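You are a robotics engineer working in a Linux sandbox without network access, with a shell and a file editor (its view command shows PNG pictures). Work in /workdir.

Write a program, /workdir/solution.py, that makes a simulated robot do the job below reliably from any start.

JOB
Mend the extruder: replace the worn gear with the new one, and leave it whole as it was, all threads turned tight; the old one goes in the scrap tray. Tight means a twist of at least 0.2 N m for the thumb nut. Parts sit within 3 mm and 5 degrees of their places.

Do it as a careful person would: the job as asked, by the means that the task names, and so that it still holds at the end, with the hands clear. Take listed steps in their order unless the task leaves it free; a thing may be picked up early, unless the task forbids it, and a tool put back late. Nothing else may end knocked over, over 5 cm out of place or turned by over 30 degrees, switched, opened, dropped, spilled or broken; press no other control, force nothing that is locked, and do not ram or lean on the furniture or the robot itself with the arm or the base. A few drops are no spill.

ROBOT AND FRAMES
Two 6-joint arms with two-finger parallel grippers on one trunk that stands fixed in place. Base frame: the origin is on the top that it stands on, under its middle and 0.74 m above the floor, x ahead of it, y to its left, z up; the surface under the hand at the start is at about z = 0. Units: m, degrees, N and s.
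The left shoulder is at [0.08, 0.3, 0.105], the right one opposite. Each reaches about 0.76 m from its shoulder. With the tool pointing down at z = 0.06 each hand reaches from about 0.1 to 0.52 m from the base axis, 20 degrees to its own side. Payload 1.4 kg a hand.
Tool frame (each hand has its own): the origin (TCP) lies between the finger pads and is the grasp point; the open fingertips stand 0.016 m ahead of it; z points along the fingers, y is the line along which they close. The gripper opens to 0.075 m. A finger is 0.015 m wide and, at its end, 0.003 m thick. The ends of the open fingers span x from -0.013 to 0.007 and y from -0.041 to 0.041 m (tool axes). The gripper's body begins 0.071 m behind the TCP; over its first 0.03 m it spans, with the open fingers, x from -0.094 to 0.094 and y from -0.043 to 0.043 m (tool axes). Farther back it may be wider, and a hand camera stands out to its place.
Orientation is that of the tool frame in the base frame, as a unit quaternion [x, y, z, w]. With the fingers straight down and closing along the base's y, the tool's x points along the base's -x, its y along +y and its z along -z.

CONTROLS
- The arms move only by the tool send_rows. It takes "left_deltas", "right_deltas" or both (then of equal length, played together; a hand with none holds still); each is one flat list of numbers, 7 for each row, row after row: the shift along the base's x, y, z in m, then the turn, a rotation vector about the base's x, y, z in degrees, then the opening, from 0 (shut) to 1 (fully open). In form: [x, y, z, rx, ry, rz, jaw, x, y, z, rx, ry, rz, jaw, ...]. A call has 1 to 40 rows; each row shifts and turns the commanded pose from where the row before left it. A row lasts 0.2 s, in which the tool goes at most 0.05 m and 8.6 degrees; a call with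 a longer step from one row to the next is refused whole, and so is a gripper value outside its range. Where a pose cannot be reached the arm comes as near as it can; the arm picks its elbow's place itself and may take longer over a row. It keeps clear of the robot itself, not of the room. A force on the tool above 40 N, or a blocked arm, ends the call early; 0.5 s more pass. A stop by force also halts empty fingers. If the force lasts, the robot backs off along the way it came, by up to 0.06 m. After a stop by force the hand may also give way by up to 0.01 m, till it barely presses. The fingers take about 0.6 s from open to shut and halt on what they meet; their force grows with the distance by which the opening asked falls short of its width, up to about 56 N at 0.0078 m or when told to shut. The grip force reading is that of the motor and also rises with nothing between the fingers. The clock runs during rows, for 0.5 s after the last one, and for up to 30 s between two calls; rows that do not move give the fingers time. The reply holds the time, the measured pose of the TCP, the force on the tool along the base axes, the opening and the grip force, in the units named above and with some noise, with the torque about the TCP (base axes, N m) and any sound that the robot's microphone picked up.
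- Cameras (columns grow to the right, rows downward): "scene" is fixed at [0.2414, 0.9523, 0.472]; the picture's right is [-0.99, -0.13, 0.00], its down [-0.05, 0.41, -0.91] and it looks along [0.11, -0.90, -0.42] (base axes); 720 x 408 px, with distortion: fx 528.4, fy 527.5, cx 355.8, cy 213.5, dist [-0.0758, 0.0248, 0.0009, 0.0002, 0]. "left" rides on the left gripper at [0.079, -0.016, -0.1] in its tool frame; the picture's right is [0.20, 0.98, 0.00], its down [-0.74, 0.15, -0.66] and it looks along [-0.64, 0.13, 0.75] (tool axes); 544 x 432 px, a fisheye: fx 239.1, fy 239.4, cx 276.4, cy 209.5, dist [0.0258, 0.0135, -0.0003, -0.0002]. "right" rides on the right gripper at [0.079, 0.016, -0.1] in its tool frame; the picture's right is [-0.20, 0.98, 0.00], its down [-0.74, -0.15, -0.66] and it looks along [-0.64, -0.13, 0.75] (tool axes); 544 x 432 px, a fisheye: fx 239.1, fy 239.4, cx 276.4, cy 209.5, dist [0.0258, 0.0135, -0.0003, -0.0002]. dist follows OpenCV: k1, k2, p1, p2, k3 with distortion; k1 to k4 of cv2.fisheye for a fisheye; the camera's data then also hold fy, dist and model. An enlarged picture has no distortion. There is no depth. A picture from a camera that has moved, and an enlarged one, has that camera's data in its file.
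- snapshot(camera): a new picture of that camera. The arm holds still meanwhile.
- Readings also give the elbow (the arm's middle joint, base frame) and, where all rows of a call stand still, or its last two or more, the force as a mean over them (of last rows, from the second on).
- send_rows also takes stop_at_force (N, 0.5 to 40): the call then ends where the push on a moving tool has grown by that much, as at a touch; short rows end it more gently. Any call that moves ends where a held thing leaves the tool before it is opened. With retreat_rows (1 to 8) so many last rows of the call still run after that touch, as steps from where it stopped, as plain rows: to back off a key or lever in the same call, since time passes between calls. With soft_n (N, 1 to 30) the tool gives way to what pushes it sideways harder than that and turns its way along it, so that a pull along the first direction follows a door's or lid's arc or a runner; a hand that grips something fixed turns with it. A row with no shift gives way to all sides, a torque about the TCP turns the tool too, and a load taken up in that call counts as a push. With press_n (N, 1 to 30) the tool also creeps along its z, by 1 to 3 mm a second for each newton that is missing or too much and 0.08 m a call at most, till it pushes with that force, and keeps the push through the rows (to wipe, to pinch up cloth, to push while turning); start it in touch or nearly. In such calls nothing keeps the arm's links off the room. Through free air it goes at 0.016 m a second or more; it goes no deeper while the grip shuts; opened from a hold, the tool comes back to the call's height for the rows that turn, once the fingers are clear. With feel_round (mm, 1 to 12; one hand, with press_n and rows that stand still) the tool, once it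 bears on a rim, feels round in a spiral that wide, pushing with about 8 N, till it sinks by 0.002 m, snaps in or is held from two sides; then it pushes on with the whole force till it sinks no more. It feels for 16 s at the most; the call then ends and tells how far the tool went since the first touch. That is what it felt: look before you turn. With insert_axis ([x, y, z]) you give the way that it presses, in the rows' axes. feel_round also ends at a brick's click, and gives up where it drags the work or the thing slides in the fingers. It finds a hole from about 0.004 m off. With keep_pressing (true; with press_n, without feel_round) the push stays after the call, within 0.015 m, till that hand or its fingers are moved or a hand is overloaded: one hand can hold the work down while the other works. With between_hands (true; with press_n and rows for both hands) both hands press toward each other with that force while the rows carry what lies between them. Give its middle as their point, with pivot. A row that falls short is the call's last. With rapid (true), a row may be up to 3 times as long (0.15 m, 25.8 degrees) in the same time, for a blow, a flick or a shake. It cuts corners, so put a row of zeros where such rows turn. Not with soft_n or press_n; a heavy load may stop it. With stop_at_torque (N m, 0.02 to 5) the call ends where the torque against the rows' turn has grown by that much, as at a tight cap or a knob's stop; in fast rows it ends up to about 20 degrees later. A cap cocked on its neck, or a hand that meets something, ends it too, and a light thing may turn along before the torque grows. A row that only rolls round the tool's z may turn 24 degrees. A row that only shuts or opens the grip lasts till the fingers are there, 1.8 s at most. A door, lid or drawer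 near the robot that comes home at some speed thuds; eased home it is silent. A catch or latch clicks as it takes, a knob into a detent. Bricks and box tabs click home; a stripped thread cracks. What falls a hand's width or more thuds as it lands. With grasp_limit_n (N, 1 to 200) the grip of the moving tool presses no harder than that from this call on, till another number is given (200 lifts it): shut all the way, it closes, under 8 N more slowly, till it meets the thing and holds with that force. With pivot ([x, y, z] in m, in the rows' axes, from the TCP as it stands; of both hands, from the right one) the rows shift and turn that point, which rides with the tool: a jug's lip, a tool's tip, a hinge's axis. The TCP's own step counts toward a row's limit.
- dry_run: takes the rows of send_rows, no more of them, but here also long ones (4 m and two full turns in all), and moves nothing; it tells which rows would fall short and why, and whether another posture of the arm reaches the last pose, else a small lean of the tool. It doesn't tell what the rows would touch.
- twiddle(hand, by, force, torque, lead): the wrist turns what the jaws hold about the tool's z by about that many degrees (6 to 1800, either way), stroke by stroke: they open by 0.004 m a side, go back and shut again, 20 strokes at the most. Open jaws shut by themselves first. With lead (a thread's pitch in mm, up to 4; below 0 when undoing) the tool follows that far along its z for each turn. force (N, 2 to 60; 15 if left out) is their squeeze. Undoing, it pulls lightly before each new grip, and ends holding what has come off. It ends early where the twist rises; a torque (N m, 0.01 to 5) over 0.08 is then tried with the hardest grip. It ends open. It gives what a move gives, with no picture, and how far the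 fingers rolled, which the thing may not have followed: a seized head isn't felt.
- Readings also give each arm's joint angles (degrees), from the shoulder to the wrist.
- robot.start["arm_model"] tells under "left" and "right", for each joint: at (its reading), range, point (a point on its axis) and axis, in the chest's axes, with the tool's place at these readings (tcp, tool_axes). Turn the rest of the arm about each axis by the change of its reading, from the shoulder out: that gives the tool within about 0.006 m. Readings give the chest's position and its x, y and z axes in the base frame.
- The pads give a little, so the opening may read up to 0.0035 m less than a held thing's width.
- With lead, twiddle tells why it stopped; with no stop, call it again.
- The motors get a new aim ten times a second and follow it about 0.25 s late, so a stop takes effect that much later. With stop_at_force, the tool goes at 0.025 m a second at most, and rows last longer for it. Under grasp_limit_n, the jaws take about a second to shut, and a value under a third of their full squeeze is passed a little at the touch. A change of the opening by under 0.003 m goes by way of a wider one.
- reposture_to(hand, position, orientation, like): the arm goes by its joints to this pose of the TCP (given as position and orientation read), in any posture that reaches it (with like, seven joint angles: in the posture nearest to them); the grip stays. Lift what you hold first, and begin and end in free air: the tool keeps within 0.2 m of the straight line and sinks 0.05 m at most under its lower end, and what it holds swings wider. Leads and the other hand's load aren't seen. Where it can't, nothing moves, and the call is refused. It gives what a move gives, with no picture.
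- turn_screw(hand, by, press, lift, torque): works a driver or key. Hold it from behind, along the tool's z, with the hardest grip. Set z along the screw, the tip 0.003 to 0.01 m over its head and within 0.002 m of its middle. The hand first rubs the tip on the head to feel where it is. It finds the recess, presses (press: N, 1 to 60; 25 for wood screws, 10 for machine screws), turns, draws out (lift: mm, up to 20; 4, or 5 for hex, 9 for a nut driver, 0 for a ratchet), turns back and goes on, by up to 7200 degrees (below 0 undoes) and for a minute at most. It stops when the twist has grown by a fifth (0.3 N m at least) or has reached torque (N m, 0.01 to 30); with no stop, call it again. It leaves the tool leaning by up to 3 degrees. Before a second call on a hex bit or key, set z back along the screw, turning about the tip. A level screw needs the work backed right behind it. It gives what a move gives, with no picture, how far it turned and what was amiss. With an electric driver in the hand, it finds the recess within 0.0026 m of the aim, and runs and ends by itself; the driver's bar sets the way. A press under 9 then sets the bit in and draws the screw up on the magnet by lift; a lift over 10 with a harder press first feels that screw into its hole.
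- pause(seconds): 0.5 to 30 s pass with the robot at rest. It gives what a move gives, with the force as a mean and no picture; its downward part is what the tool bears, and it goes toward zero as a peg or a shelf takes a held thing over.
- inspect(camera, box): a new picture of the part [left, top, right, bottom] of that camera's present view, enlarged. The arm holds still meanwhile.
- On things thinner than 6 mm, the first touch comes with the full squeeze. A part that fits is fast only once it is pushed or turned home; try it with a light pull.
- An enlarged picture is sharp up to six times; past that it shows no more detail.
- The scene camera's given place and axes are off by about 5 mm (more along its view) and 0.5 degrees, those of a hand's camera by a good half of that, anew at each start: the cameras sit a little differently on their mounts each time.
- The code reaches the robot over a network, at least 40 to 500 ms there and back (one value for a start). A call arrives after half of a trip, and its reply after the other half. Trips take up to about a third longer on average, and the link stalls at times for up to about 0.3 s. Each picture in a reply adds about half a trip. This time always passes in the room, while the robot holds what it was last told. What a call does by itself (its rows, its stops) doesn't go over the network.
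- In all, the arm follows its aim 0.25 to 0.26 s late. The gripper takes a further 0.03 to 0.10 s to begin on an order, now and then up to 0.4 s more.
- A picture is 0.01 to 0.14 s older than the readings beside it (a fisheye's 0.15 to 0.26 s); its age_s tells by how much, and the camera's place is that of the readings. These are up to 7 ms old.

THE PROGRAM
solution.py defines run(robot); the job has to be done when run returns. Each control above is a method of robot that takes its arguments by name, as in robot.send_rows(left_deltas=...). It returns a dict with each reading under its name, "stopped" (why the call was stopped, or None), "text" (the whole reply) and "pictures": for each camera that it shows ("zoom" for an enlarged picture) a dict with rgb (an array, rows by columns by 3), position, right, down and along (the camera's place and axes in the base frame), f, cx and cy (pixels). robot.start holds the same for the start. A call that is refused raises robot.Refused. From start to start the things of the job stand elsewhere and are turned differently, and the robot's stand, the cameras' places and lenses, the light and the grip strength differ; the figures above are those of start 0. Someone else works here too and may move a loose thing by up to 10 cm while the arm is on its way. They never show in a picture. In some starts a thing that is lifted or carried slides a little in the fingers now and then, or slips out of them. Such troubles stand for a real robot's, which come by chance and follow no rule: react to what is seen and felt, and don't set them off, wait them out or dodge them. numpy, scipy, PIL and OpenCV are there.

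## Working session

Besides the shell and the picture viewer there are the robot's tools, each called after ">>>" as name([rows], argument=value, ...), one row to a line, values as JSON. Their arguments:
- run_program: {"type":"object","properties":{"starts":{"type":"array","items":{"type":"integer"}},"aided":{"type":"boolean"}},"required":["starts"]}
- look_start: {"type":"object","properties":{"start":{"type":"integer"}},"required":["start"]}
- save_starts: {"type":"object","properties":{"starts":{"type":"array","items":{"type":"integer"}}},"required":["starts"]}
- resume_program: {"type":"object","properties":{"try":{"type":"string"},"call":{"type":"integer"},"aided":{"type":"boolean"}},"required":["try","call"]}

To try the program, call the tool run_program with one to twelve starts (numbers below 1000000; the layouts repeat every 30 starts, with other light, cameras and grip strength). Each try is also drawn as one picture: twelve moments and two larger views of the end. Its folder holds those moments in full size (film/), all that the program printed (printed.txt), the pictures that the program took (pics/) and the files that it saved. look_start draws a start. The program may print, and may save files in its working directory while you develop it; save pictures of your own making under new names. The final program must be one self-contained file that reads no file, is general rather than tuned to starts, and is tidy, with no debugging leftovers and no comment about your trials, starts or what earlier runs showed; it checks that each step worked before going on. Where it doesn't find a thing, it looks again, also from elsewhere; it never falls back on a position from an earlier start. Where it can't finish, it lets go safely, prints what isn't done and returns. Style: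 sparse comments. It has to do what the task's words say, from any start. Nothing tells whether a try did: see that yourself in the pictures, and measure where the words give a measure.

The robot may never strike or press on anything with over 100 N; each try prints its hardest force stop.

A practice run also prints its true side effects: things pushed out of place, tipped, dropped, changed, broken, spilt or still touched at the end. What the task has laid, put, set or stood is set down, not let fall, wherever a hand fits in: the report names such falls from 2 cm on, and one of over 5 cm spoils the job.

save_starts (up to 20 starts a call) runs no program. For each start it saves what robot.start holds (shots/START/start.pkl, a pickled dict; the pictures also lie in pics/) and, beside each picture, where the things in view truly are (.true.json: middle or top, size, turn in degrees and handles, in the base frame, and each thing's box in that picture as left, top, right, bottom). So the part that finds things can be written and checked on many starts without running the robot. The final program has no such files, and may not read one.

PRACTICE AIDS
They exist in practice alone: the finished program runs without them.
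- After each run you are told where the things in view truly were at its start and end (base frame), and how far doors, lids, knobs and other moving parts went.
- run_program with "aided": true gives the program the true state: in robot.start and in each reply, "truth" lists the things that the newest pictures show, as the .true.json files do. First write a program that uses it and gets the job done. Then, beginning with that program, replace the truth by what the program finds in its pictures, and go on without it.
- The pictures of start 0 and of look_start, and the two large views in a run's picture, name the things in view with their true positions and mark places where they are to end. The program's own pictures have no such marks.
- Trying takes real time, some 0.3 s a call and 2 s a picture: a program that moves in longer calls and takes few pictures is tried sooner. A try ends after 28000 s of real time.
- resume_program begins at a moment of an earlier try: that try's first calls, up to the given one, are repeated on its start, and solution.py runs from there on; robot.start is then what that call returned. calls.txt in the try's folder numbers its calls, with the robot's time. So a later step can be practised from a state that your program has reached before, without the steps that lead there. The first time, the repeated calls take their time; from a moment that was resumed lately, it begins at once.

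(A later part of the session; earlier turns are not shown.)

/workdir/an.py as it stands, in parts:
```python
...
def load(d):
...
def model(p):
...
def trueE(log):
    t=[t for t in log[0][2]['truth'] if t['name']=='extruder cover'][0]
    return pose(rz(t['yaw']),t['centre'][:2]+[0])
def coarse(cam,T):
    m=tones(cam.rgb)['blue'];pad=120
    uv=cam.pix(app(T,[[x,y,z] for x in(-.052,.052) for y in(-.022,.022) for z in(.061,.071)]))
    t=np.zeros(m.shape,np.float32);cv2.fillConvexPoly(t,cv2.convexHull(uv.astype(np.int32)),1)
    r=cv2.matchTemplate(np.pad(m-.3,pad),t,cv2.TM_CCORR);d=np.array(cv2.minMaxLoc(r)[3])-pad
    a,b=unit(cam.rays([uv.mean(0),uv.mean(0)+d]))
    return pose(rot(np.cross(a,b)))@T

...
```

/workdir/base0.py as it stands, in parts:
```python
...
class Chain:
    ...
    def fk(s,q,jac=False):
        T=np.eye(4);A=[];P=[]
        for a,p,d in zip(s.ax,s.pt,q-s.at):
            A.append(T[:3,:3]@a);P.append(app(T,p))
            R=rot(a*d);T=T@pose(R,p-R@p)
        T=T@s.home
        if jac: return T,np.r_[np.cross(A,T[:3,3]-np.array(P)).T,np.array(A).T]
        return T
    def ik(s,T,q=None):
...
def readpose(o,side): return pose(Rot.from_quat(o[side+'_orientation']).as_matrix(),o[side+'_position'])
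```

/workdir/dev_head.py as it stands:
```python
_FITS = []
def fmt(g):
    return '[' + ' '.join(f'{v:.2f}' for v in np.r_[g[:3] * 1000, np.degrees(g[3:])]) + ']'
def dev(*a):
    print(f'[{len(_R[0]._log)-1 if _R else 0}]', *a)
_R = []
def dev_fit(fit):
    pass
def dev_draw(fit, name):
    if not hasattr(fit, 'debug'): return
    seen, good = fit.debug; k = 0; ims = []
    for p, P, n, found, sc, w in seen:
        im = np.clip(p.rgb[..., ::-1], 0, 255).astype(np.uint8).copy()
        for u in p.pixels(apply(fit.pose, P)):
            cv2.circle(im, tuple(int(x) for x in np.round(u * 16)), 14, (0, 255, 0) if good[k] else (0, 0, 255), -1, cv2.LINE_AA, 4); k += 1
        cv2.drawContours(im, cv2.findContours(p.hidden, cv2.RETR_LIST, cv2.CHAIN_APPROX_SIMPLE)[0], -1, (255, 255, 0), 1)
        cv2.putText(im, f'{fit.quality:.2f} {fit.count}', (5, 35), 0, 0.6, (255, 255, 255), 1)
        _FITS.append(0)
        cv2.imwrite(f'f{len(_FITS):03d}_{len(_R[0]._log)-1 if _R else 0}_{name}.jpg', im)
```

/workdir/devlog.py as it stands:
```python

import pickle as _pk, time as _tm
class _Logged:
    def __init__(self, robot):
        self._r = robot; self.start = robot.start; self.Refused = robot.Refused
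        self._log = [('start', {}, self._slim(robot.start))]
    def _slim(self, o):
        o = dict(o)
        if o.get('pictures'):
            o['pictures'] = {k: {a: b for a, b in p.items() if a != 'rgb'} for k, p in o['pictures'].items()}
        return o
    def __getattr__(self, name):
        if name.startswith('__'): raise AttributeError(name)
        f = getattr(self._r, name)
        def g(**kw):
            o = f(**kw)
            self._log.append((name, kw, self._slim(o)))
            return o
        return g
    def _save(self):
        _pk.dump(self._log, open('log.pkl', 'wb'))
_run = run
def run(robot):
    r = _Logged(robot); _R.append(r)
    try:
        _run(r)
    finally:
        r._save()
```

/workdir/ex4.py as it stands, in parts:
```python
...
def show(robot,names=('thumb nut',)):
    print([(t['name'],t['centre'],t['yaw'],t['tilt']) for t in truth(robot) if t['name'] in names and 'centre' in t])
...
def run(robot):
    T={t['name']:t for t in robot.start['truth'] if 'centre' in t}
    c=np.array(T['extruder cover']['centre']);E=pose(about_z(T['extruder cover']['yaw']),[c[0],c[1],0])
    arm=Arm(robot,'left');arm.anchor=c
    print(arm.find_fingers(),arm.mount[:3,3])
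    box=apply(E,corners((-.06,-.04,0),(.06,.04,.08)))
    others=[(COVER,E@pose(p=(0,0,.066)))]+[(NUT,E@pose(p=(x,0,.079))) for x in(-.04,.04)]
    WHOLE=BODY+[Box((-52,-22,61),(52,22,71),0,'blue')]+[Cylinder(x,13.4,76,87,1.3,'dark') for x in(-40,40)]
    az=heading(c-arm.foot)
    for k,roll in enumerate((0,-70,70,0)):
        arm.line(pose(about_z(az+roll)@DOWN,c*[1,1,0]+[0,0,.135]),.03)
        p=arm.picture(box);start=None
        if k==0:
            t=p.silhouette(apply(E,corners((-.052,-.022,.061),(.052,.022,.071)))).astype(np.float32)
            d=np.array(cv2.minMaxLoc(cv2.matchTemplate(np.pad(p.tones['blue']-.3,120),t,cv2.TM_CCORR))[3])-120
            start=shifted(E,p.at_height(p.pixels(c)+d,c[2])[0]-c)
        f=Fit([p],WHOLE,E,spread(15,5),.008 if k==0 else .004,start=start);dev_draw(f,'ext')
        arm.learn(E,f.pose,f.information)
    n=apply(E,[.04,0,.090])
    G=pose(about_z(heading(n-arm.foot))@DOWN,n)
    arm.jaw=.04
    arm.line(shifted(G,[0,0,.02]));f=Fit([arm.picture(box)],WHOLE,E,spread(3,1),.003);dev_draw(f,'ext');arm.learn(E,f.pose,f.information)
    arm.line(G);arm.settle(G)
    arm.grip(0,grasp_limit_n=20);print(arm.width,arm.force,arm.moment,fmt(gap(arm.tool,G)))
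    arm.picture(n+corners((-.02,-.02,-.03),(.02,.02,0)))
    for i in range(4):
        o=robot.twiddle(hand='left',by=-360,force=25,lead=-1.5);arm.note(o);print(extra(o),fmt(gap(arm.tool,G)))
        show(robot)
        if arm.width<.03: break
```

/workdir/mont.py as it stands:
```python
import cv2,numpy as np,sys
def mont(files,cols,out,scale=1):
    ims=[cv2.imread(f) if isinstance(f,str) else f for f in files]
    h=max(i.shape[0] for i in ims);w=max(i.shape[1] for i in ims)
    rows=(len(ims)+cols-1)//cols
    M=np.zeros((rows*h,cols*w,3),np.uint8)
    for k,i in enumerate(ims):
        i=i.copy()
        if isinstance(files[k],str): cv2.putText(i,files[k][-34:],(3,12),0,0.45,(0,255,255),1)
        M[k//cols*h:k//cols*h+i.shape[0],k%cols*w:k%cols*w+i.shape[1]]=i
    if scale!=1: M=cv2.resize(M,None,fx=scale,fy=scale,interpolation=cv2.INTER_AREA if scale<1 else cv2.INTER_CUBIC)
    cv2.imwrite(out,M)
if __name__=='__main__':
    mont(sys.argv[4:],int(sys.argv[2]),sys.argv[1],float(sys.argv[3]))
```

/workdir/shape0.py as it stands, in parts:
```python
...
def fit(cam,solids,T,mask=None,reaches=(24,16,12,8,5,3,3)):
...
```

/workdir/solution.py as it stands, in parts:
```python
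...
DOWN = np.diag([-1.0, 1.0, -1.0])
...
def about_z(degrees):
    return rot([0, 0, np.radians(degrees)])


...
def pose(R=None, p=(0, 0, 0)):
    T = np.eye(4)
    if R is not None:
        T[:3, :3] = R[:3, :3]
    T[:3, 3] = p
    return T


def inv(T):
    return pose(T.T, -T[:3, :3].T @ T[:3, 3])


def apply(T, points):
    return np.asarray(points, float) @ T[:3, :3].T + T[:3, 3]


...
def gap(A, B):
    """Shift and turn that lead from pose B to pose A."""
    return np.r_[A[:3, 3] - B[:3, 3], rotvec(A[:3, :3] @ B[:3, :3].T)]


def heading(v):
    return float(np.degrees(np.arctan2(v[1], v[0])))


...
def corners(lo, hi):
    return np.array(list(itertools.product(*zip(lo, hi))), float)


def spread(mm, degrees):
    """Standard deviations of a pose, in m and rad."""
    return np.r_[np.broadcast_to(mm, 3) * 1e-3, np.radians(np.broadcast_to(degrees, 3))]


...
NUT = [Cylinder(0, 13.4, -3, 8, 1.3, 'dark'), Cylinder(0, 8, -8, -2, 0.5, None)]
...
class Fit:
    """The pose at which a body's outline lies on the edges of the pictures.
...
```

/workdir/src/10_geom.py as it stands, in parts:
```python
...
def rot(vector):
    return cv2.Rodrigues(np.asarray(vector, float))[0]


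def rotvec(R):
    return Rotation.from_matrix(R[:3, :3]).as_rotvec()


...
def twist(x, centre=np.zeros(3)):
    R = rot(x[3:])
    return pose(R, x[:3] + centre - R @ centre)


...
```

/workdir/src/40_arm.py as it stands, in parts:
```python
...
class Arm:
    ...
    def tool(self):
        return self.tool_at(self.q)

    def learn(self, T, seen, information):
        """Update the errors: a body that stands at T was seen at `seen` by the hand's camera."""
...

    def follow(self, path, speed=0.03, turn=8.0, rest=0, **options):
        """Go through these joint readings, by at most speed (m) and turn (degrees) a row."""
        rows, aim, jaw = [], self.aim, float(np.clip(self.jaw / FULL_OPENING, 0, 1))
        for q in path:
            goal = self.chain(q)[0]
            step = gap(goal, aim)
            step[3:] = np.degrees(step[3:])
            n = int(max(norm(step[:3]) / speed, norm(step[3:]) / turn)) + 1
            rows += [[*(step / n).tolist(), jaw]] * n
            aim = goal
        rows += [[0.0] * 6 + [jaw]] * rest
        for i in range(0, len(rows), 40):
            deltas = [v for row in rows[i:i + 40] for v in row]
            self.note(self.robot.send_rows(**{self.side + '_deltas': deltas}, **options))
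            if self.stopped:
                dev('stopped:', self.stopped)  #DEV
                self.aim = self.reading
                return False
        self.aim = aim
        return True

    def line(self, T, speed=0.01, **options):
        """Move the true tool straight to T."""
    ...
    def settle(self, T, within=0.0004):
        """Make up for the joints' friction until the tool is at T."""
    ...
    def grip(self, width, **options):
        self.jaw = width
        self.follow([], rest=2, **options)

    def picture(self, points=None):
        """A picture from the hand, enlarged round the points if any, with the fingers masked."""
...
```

View /workdir/v/a.jpg

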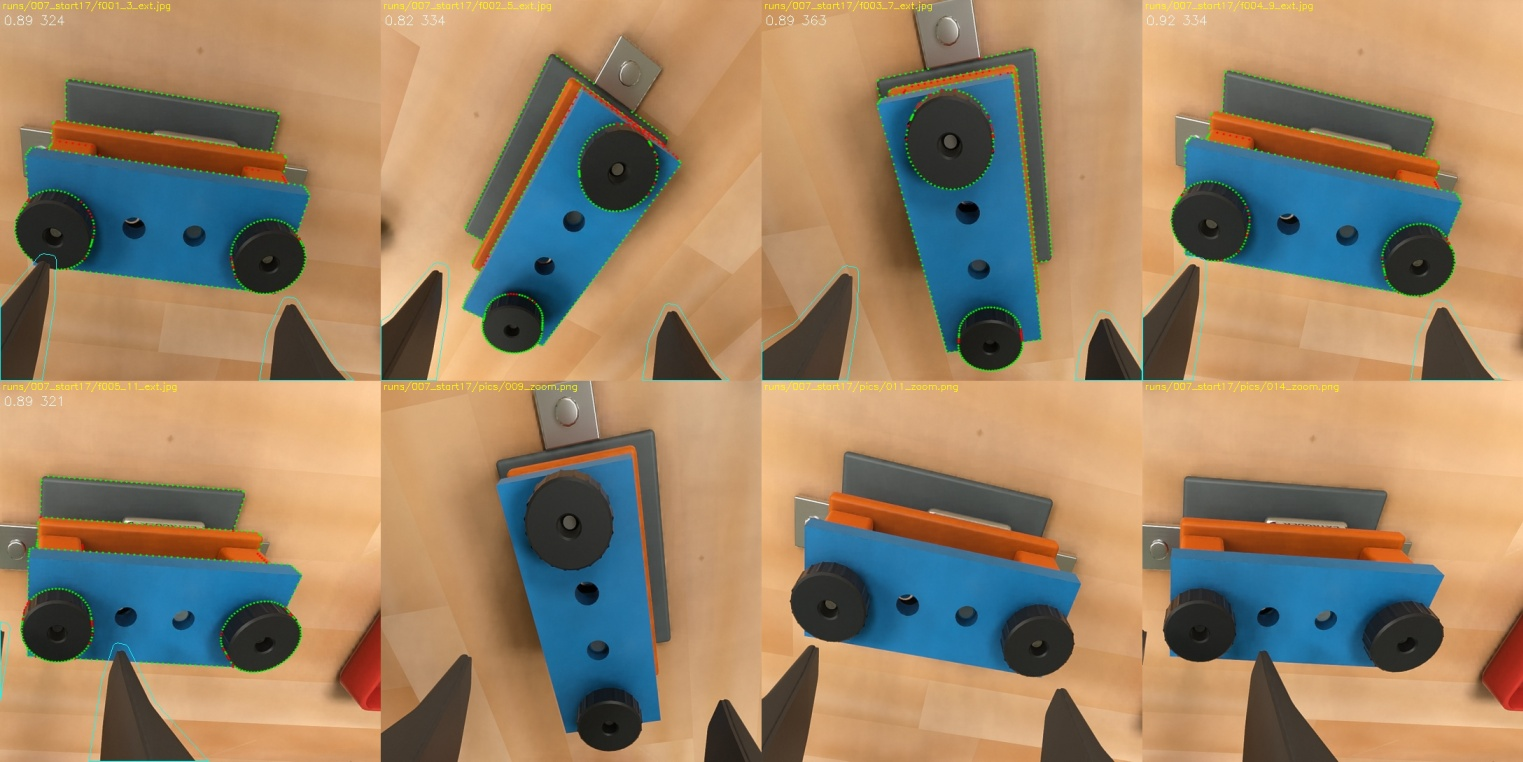

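```bash
cd /workdir; python3 - <<'E'
s=open('src/40_arm.py').read()
s=s.replace("turn=8.0, rest=0,","turn=8.0, rest=2,").replace("self.follow([], rest=2, **options)","self.follow([], **options)")
open('src/40_arm.py','w').write(s)
s=open('ex4.py').read()
s=s[:s.index("    arm.line(G);arm.settle(G)")]+'''
    az=heading(n-arm.foot);z=0;pitch=.001
    at=lambda roll,z:pose(about_z(az+roll)@DOWN,n+[0,0,z])
    arm.line(at(-100,.02),.03)
    for i in range(8):
        arm.line(at(-100,z));arm.settle(at(-100,z))
        p=arm.picture(box)
        f=Fit([p],WHOLE[:-1],E,spread(3,1),.003,[(NUT,E@pose(p=(.04,0,.079+z)))]);arm.learn(E,f.pose,f.information);p.pose=arm.tool@arm.mount
        f=Fit([p],NUT,E@pose(p=(.04,0,.079+z)),spread((.3,.3,3),.1),.002);dev_draw(f,'nut');print('nut',fmt(gap(inv(E)@f.pose,np.eye(4))))
        show(robot)
        z=f.pose[2,3]-.079;arm.line(at(-100,z))
        arm.grip(0,grasp_limit_n=40)
        for r in (-80,0,100):
            arm.line(at(r,z+pitch*(r+100)/360));print(r,arm.width,arm.force,arm.moment,fmt(gap(arm.tool,at(r,z))))
        arm.line(at(100,z+.004));print('pull',arm.width,arm.force,arm.moment,fmt(gap(arm.tool,at(r,z))))
        if arm.tool[2,3]>n[2]+z+.0032: break
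        arm.line(at(100,z+.0005))
        arm.grip(.04)
        arm.line(at(0,z),rest=0)
    arm.line(at(100,z+.02));show(robot);arm.picture(box);arm.picture(apply(arm.tool,corners((-.02,-.02,0),(.02,.02,.02))))
'''
open('ex4.py','w').write(s)
E
cat src/[1-4]*.py dev_head.py ex4.py devlog.py > solution.py
```

```text
(no output)
```

>>> run_program(starts=[17], aided=true)

```text
start 17: the program ran to its end; ended at 235 s after 129 calls; force stops 0; side effects: none; picture: runs/008_start17/film.png
truly, at the start (base frame, m): idler bearing middle [0.273, 0.061, 0.049], turned -135.0 degrees; new gear middle [0.161, 0.077, 0.011], turned 6.0 degrees; extruder cover middle [0.283, 0.071, 0.066], turned -135.0 degrees; thumb nut middle [0.311, 0.099, 0.079], turned -135.0 degrees; thumb nut middle [0.255, 0.042, 0.079], turned -135.0 degrees; worn gear middle [0.291, 0.079, 0.049], turned -135.0 degrees; scrap tray top [0.46, 0.205, 0.004], turned -135.0 degrees; scrap tray middle [0.46, 0.205, 0.015], turned -135.0 degrees; filament reel middle [0.219, -0.502, 0.033], turned -135.0 degrees; leaflet middle [0.559, -0.062, 0.133], turned -125.0 degrees
truly, at the end (base frame, m): idler bearing middle [0.273, 0.061, 0.049], turned -135.0 degrees; new gear middle [0.161, 0.077, 0.011], turned 6.0 degrees; extruder cover middle [0.283, 0.071, 0.066], turned -135.0 degrees; thumb nut middle [0.311, 0.099, 0.079], turned -135.0 degrees; thumb nut middle [0.255, 0.042, 0.083], turned 20.0 degrees; worn gear middle [0.291, 0.079, 0.049], turned -135.0 degrees; scrap tray top [0.46, 0.205, 0.004], turned -135.0 degrees; filament reel middle [0.219, -0.502, 0.033], turned -135.0 degrees; scrap tray middle [0.46, 0.205, 0.015], turned -135.0 degrees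; leaflet middle [0.559, -0.062, 0.133], turned -125.0 degrees
 0.18 0.12 0.16 0.12]
nut [39.68 -0.06 81.33 0.00 -0.00 -0.00]
[('thumb nut', [0.311, 0.099, 0.079], -135.0, 0), ('thumb nut', [0.255, 0.042, 0.081], -58.0, 0)]
-80 0.0258 [-2.4  4.7 -0.9] [-0.11 -0.18 -0.06] [0.13 0.15 1.06 -0.10 -0.26 -0.31]
0 0.0258 [-3.6  3.6 -0.2] [ 0.    0.02 -0.02] [-0.06 0.87 1.56 0.11 -0.14 -0.55]
100 0.0258 [ 2.6 -1.8  1.4] [-0.04 -0.08 -0.04] [-0.36 0.43 0.88 0.24 0.28 -0.82]
pull 0.0258 [ -5.2   3.6 -13. ] [-0.23 -0.02 -0.07] [-0.34 0.47 2.10 0.55 0.28 -0.85]
[86] settle 3 [-0.19 0.04 -0.55 -0.02 0.17 -0.04]
[87] learn [-0.66 -0.12 0.05 -0.09 0.10 0.07] -> [-0.17 -0.04 0.01 -0.06 0.06 0.04] sd [0.20 0.14 0.18 0.13 0.16 0.12]
nut [39.58 -0.04 81.68 -0.00 -0.00 -0.00]
[('thumb nut', [0.311, 0.099, 0.079], -135.0, 0), ('thumb nut', [0.255, 0.042, 0.082], 142.0, 0)]
-80 0.0256 [-1.5  3.   0. ] [-0.13 -0.13 -0.05] [0.25 0.02 1.42 0.11 -0.04 -0.47]
0 0.0256 [-0.2  0.7  0. ] [ 0.04  0.12 -0.02] [-0.20 0.18 1.98 -0.19 0.02 -0.68]
100 0.0256 [ 2.4 -1.8  0.8] [-0.07 -0.05 -0.03] [-0.76 0.43 1.57 0.23 0.44 -0.60]
pull 0.0256 [ -4.    2.2 -10.6] [-0.27 -0.06  0.01] [-0.65 0.32 2.31 0.36 0.37 -0.47]
[101] settle 3 [0.03 0.01 0.38 0.14 0.08 0.40]
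[102] learn [0.83 -0.14 -0.15 -0.03 0.01 -0.16] -> [0.16 -0.03 -0.03 -0.02 0.01 -0.10] sd [0.19 0.13 0.18 0.12 0.16 0.12]
nut [39.65 -0.14 82.45 0.00 -0.00 -0.00]
[('thumb nut', [0.311, 0.099, 0.079], -135.0, 0), ('thumb nut', [0.255, 0.042, 0.082], -20.0, 0)]
-80 0.0256 [-0.9  3.4 -0.3] [ 0.07  0.11 -0.03] [0.32 0.22 0.89 0.14 -0.13 -0.51]
0 0.0256 [-1.8  2.9 -0.4] [-0.14  0.02 -0.05] [-0.26 0.97 1.44 0.47 0.30 -0.85]
100 0.0254 [ 0.9 -2.6  0.4] [ 0.11 -0.01 -0.07] [-0.14 0.20 1.20 0.20 0.61 -0.78]
pull 0.0254 [-4.9  1.4 -8.8] [-0.15 -0.03 -0.04] [-0.07 0.18 1.61 0.20 0.61 -0.74]
[114] settle 1 [-0.10 0.05 -0.67 0.18 0.00 0.14]
[115] learn [0.62 0.12 0.10 0.06 -0.02 -0.12] -> [0.13 0.03 0.03 0.04 -0.01 -0.07] sd [0.20 0.13 0.18 0.13 0.16 0.12]
nut [39.64 -0.13 83.05 -0.00 -0.00 -0.00]
[('thumb nut', [0.311, 0.099, 0.079], -135.0, 0), ('thumb nut', [0.255, 0.042, 0.083], -180.0, 0)]
-80 0.0258 [-1.4  4.1 -0.1] [-0.11 -0.06 -0.03] [0.22 0.02 1.39 0.44 -0.11 -0.39]
0 0.0258 [ 3.5 -1.6  1.5] [ 0.04  0.08 -0.01] [-0.16 0.47 1.86 0.39 0.22 -0.97]
100 0.0258 [-2.8  1.4 -0.8] [-0.2  -0.18  0.02] [-0.42 0.03 1.38 0.26 0.33 -0.46]
pull 0.0258 [-5.4  3.5 -7.7] [-0.19  0.01 -0.01] [-0.06 0.45 2.01 0.40 0.34 -0.46]
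[('thumb nut', [0.311, 0.099, 0.079], -135.0, 0), ('thumb nut', [0.255, 0.042, 0.083], 20.0, 0)]
```

```bash
cd /workdir; d=$(ls -d runs/* | tail -1); head -c -3000 $d/printed.txt | cut -c1-130 | sed 's/->.*//'; python3 mont.py v/a.jpg 4 0.7 $(ls $d/f0*.jpg | tail -2) $(ls $d/pics/*.png | tail -2)
```

```text
True [ 0.08018703 -0.01526053 -0.10277109]
[3] learn [4.45 0.93 3.76 1.03 -0.22 2.91] 
[5] learn [-0.91 0.44 0.72 0.01 -0.03 -0.22] 
[7] learn [-0.54 1.74 -0.67 0.09 -0.09 0.19] 
[9] learn [1.10 -0.48 0.48 0.03 -0.06 -0.20] 
[11] learn [-0.09 -1.35 0.19 0.17 0.09 -0.09] 
[17] settle 4 [0.35 -0.02 0.40 -0.15 -0.06 -0.13]
[18] learn [-1.13 0.79 -0.55 -0.41 0.13 0.03] 
nut [39.69 0.13 78.65 0.00 -0.00 -0.00]
[('thumb nut', [0.311, 0.099, 0.079], -135.0, 0), ('thumb nut', [0.255, 0.042, 0.079], -135.0, 0)]
-80 0.0252 [-0.8  3.1 -0.9] [ 0.2   0.1  -0.03] [0.33 -0.45 0.69 -0.00 0.01 -0.47]
0 0.0252 [ 2.2 -3.9  2.4] [ 0.06  0.12 -0.01] [1.65 -0.33 1.46 -0.02 -0.22 -0.82]
100 0.0252 [ 3.2 -2.4  0.2] [ 0.29  0.17 -0.02] [0.66 1.59 0.81 0.39 0.01 -0.47]
pull 0.0252 [ -4.2   4.3 -11.5] [-0.18  0.03  0.04] [0.68 1.24 1.32 0.51 -0.05 -0.37]
[30] settle 1 [0.20 -0.20 0.42 -0.23 -0.09 0.22]
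[31] learn [-0.24 -0.03 0.19 -0.07 0.13 -0.04] 
nut [39.71 -0.05 79.43 0.00 -0.00 -0.00]
[('thumb nut', [0.311, 0.099, 0.079], -135.0, 0), ('thumb nut', [0.255, 0.042, 0.08], 63.0, 0)]
-80 0.0256 [-1.4  1.8  0. ] [ 0.03 -0.08 -0.04] [1.04 0.36 0.64 0.21 0.21 -0.31]
0 0.0256 [-3.3  3.1 -0.2] [ 0.   -0.1  -0.09] [0.28 0.26 0.90 0.11 0.13 -0.56]
100 0.0256 [ 2.1 -1.8  0.8] [-0.03  0.03 -0.09] [-0.33 0.18 0.80 0.39 0.55 -0.95]
pull 0.0256 [-1.4  0.  -7.6] [-0.02  0.05 -0.05] [0.15 0.60 1.29 0.42 0.48 -0.92]
[42] settle 0 [0.05 -0.06 -0.53 -0.30 0.01 -0.10]
[43] learn [0.11 0.13 0.08 -0.07 0.05 -0.01] 
nut [39.72 -0.03 80.02 0.00 -0.00 -0.00]
[('thumb nut', [0.311, 0.099, 0.079], -135.0, 0), ('thumb nut', [0.255, 0.042, 0.08], -96.0, 0)]
-80 0.0258 [ 1.2 -1.6  0.6] [ 0.05  0.01 -0.08] [0.46 -0.09 0.30 0.13 -0.17 -0.45]
0 0.0258 [-1.5  2.4 -0.4] [-0.1   0.02 -0.05] [0.10 0.05 0.59 0.36 0.12 -0.89]
100 0.0258 [ 3.1 -2.7  0.2] [0.1  0.09 0.01] [-0.19 0.73 0.67 0.25 0.25 -0.07]
pull 0.0258 [ -3.4   2.6 -11.5] [-0.18  0.08 -0.01] [-0.24 0.71 1.16 0.35 0.21 -0.07]
[56] settle 2 [-0.19 0.19 -0.10 0.14 -0.23 0.20]
[57] learn [-1.25 -0.14 -0.42 -0.09 0.03 0.20] 
nut [39.64 -0.00 80.24 -0.00 -0.00 -0.00]
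[('thumb nut', [0.311, 0.099, 0.079], -135.0, 0), ('thumb nut', [0.255, 
```

View /workdir/v/a.jpg

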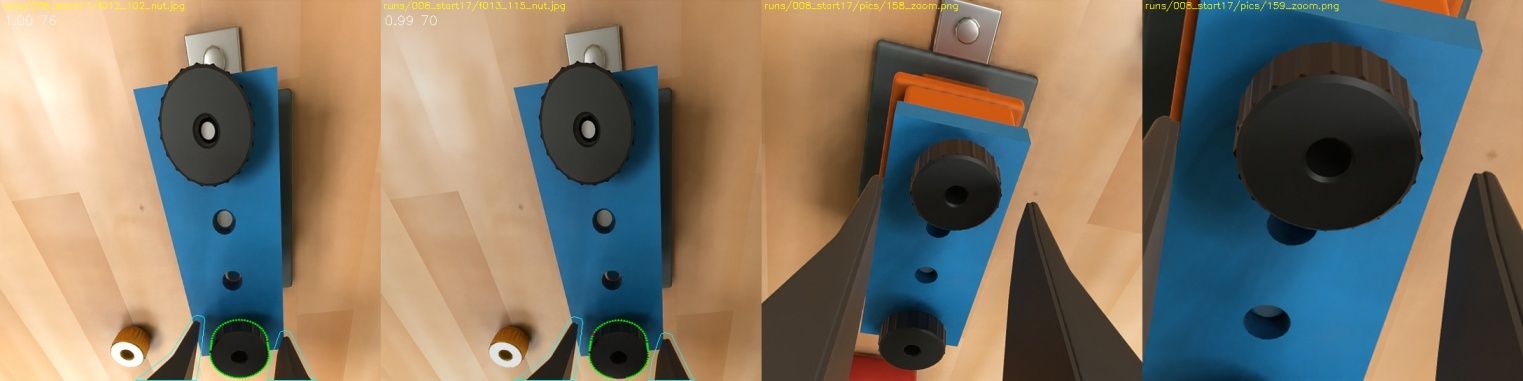

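```bash
cd /workdir; export OMP_NUM_THREADS=1 OPENBLAS_NUM_THREADS=1
cat > t3.py <<'E'
from an import *
from scipy.optimize import least_squares
par,items=pickle.load(open('items.pkl','rb'))
for d in ['runs/005_start3','runs/005_start17','runs/005_start22']:
    its=[i for i in items if i['d']==d and i['name']!='scene'];side=its[0]['name'];st=its[0]['start']
    ch=Chain(st,side);Ms=[inv(readpose(i['o'],side))@i['cam'].T for i in its];M=pose(Ms[0][:3,:3],np.mean(Ms,0)[:3,3])
    print(d);q0=ch.at;F0=ch.home
    for i in its:
        i['F']=readpose(i['o'],side);i['G']=i['E']@inv(i['T'])@inv(M)
        i['q']=ch.ik(i['F'],np.radians(np.array(i['o'][side+'_joint angles'])[J]))
        Fm=pose(rot(.15*rotvec(F0@inv(i['F'])))@i['F'][:3,:3],.85*i['F'][:3,3]+.15*F0[:3,3]);F0=i['F']
        i['s']=np.clip((i['q']-ch.ik(Fm,i['q']))/.002,-1,1)
        i['tau']=ch.fk(i['q'],True)[1].T@np.r_[i['o'][side+'_contact_force'],i['o'][side+'_moment']]
    print('tau*s',np.mean([i['tau']*i['s'] for i in its],0),np.std([i['tau'] for i in its],0))
    def resid(x,mode):
        out=[]
        for i in its:
            z=np.zeros(3);G=twist(x[12:18],i['E'][:3,3])@ch.fk(i['q']+x[:6]+x[18:24]*i['s']*mode[0]+x[24:]*i['tau']*mode[1])@twist(x[6:12],z)
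            out.append(np.r_[(G-i['G'])[:3,3]*1000,np.degrees(rotvec(G@inv(i['G'])))*2])
        return np.r_[np.ravel(out),x*3]
    for mode in [(0,0),(1,0),(0,1),(1,1)]:
        s=least_squares(resid,np.zeros(30),args=(mode,),loss='soft_l1');x=s.x
        print(s.fun[:-30].reshape(-1,6).std(0),'play',np.degrees(x[18:24]),'flex',np.degrees(x[24:]))
E
python3 t3.py
```

```text
runs/005_start3
tau*s [-0.04  0.29 -0.91  0.46 -0.03  0.01] [0.2  0.46 1.17 0.84 0.11 0.13]
[0.28 0.42 0.18 0.23 0.2  0.21] play [0. 0. 0. 0. 0. 0.] flex [0. 0. 0. 0. 0. 0.]
[0.22 0.38 0.2  0.21 0.2  0.19] play [-0.04 -0.02 -0.01  0.   -0.03 -0.01] flex [0. 0. 0. 0. 0. 0.]
[0.23 0.33 0.18 0.24 0.2  0.17] play [ 0.  0.  0. -0.  0. -0.] flex [ 0.19  0.02 -0.01  0.    0.4   0.01]
[0.2  0.31 0.18 0.23 0.2  0.15] play [-0.03 -0.01 -0.01 -0.   -0.   -0.01] flex [ 0.18  0.02 -0.01  0.    0.26  0.04]
runs/005_start17
tau*s [ 0.02  0.26 -0.89  0.33 -0.03 -0.  ] [0.2  0.35 0.98 0.67 0.1  0.1 ]
[0.26 0.36 0.16 0.21 0.22 0.21] play [0. 0. 0. 0. 0. 0.] flex [0. 0. 0. 0. 0. 0.]
[0.27 0.33 0.16 0.2  0.21 0.2 ] play [-0.02 -0.03 -0.02 -0.03 -0.    0.01] flex [0. 0. 0. 0. 0. 0.]
[0.26 0.33 0.16 0.21 0.24 0.21] play [ 0.  0.  0. -0.  0. -0.] flex [ 0.09 -0.    0.    0.02 -0.3  -0.09]
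[0.27 0.31 0.15 0.19 0.21 0.2 ] play [-0.02 -0.02 -0.   -0.03 -0.02  0.01] flex [ 0.1   0.    0.01  0.03 -0.25 -0.17]
runs/005_start22
tau*s [-0.06  0.24 -0.81  0.33 -0.02  0.01] [0.16 0.34 1.01 0.74 0.1  0.11]
[0.45 0.35 0.21 0.2  0.21 0.25] play [0. 0. 0. 0. 0. 0.] flex [0. 0. 0. 0. 0. 0.]
[0.37 0.23 0.19 0.2  0.19 0.2 ] play [-0.09 -0.03 -0.02 -0.02 -0.04 -0.01] flex [0. 0. 0. 0. 0. 0.]
[0.43 0.32 0.2  0.2  0.22 0.23] play [-0.  0. -0.  0. -0. -0.] flex [ 0.23  0.04 -0.03  0.02 -0.08 -0.04]
[0.36 0.24 0.19 0.19 0.19 0.19] play [-0.09 -0.03 -0.03 -0.02 -0.04 -0.01] flex [ 0.02  0.01 -0.03  0.01 -0.1   0.02]
```

```bash
cd /workdir; export OMP_NUM_THREADS=1 OPENBLAS_NUM_THREADS=1; cat > t6.py <<'E'
from an import *
par,items=pickle.load(open('items.pkl','rb'))
log,pics=load('runs/008_start17');E=trueE(log);S=model(par)[:-2]
z=[p for p in pics if p[1].model is None]
Ms=[inv(readpose(o,n))@c.T for n,c,o,f in z];M=pose(Ms[0][:3,:3],np.mean(Ms,0)[:3,3])
for n,c,o,f in z[1:-2]:
    T,info=fit(c,S,coarse(c,inv(c.T)@E));G=E@inv(T)@inv(M);F=readpose(o,n)
    print(f[-12:-9],np.array(o['left_joint angles'])[J],(G-F)[:3,3]*1000,np.degrees(rotvec(G@inv(F))),(c.T@inv(M)-F)[:3,3]*1000,o['left_contact_force'],o['left_moment'])
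E
python3 t6.py
```

```text
003 [46.  20.7 77.9 81.4 90.   0.2] [ 3.2   3.49 -2.55] [ 0.89  0.43 -2.93] [ 0.26 -0.19  0.23] [-2.2, 2.8, -1.4] [-0.05, 0.0, -0.04]
006 [ 53.1  13.6  86.2  79.5  89.9 -59.6] [ 4.74  1.39 -3.59] [ 1.02  0.34 -2.7 ] [ 0.19 -0.04  0.31] [1.6, -2.5, 0.6] [0.0, 0.04, 0.0]
009 [39.1 13.6 86.1 79.7 89.8 65.7] [-1.73  3.31 -2.66] [ 0.99  0.68 -3.  ] [ 0.43 -0.01  0.19] [2.2, -2.5, 0.8] [-0.01, 0.02, -0.01]
011 [45.8 19.5 78.3 81.  89.7  3.1] [ 3.58  4.55 -2.85] [ 1.03  0.32 -2.64] [ 0.37 -0.28 -0.08] [-1.7, 2.4, -1.0] [-0.01, 0.01, 0.0]
014 [53.2 20.3 82.5 76.1 89.6  3. ] [ 4.87  5.3  -3.79] [ 1.29  0.39 -2.75] [ 0.51 -0.5  -0.46] [0.5, -1.2, 0.7] [0.01, 0.01, -0.02]
022 [ 61.4   9.4 100.9  68.5  89.8 -88.6] [ 3.78  1.29 -5.23] [ 1.35 -0.11 -2.77] [0.14 0.35 0.11] [0.1, -0.4, -0.1] [-0.01, 0.0, 0.03]
040 [ 61.1  10.  100.4  68.8  89.7 -89.2] [ 3.99  1.01 -5.5 ] [ 1.35  0.01 -2.7 ] [ 0.24 -0.08  0.16] [0.7, -2.7, 0.8] [0.01, 0.03, -0.01]
055 [ 61.2  10.  100.   69.2  89.9 -88.9] [ 3.87  1.25 -5.52] [ 1.33 -0.05 -2.76] [ 0.29  0.06 -0.09] [0.4, 0.2, -0.1] [0.04, 0.02, 0.0]
074 [ 60.9   9.9 100.   69.1  89.5 -89.4] [ 3.1   0.42 -5.09] [ 1.33 -0.11 -2.92] [0.21 0.29 0.08] [-0.8, 2.1, -1.5] [0.0, -0.02, 0.02]
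093 [ 60.9   9.6 100.4  68.7  89.7 -89.2] [ 3.47  1.02 -5.38] [ 1.41 -0.1  -2.88] [0.12 0.45 0.29] [-0.8, 0.1, -0.4] [-0.03, -0.03, 0.0]
111 [ 61.    9.8  99.8  69.3  89.9 -89. ] [ 3.12  0.55 -5.25] [ 1.2  -0.06 -2.91] [ 0.09 -0.01  0.1 ] [1.9, -2.7, 1.0] [0.01, 0.02, 0.0]
128 [ 60.9   9.7 100.1  69.1  89.8 -89.4] [ 3.94  1.03 -5.26] [ 1.27 -0.07 -2.65] [ 0.12  0.18 -0.18] [-0.5, 0.0, 0.6] [0.01, 0.01, -0.03]
144 [ 61.    9.7  99.6  69.6  89.7 -89.2] [ 4.08  1.18 -5.23] [ 1.37 -0.06 -2.67] [ 0.15 -0.02  0.11] [2.4, -2.8, 1.5] [0.04, 0.01, 0.01]
```

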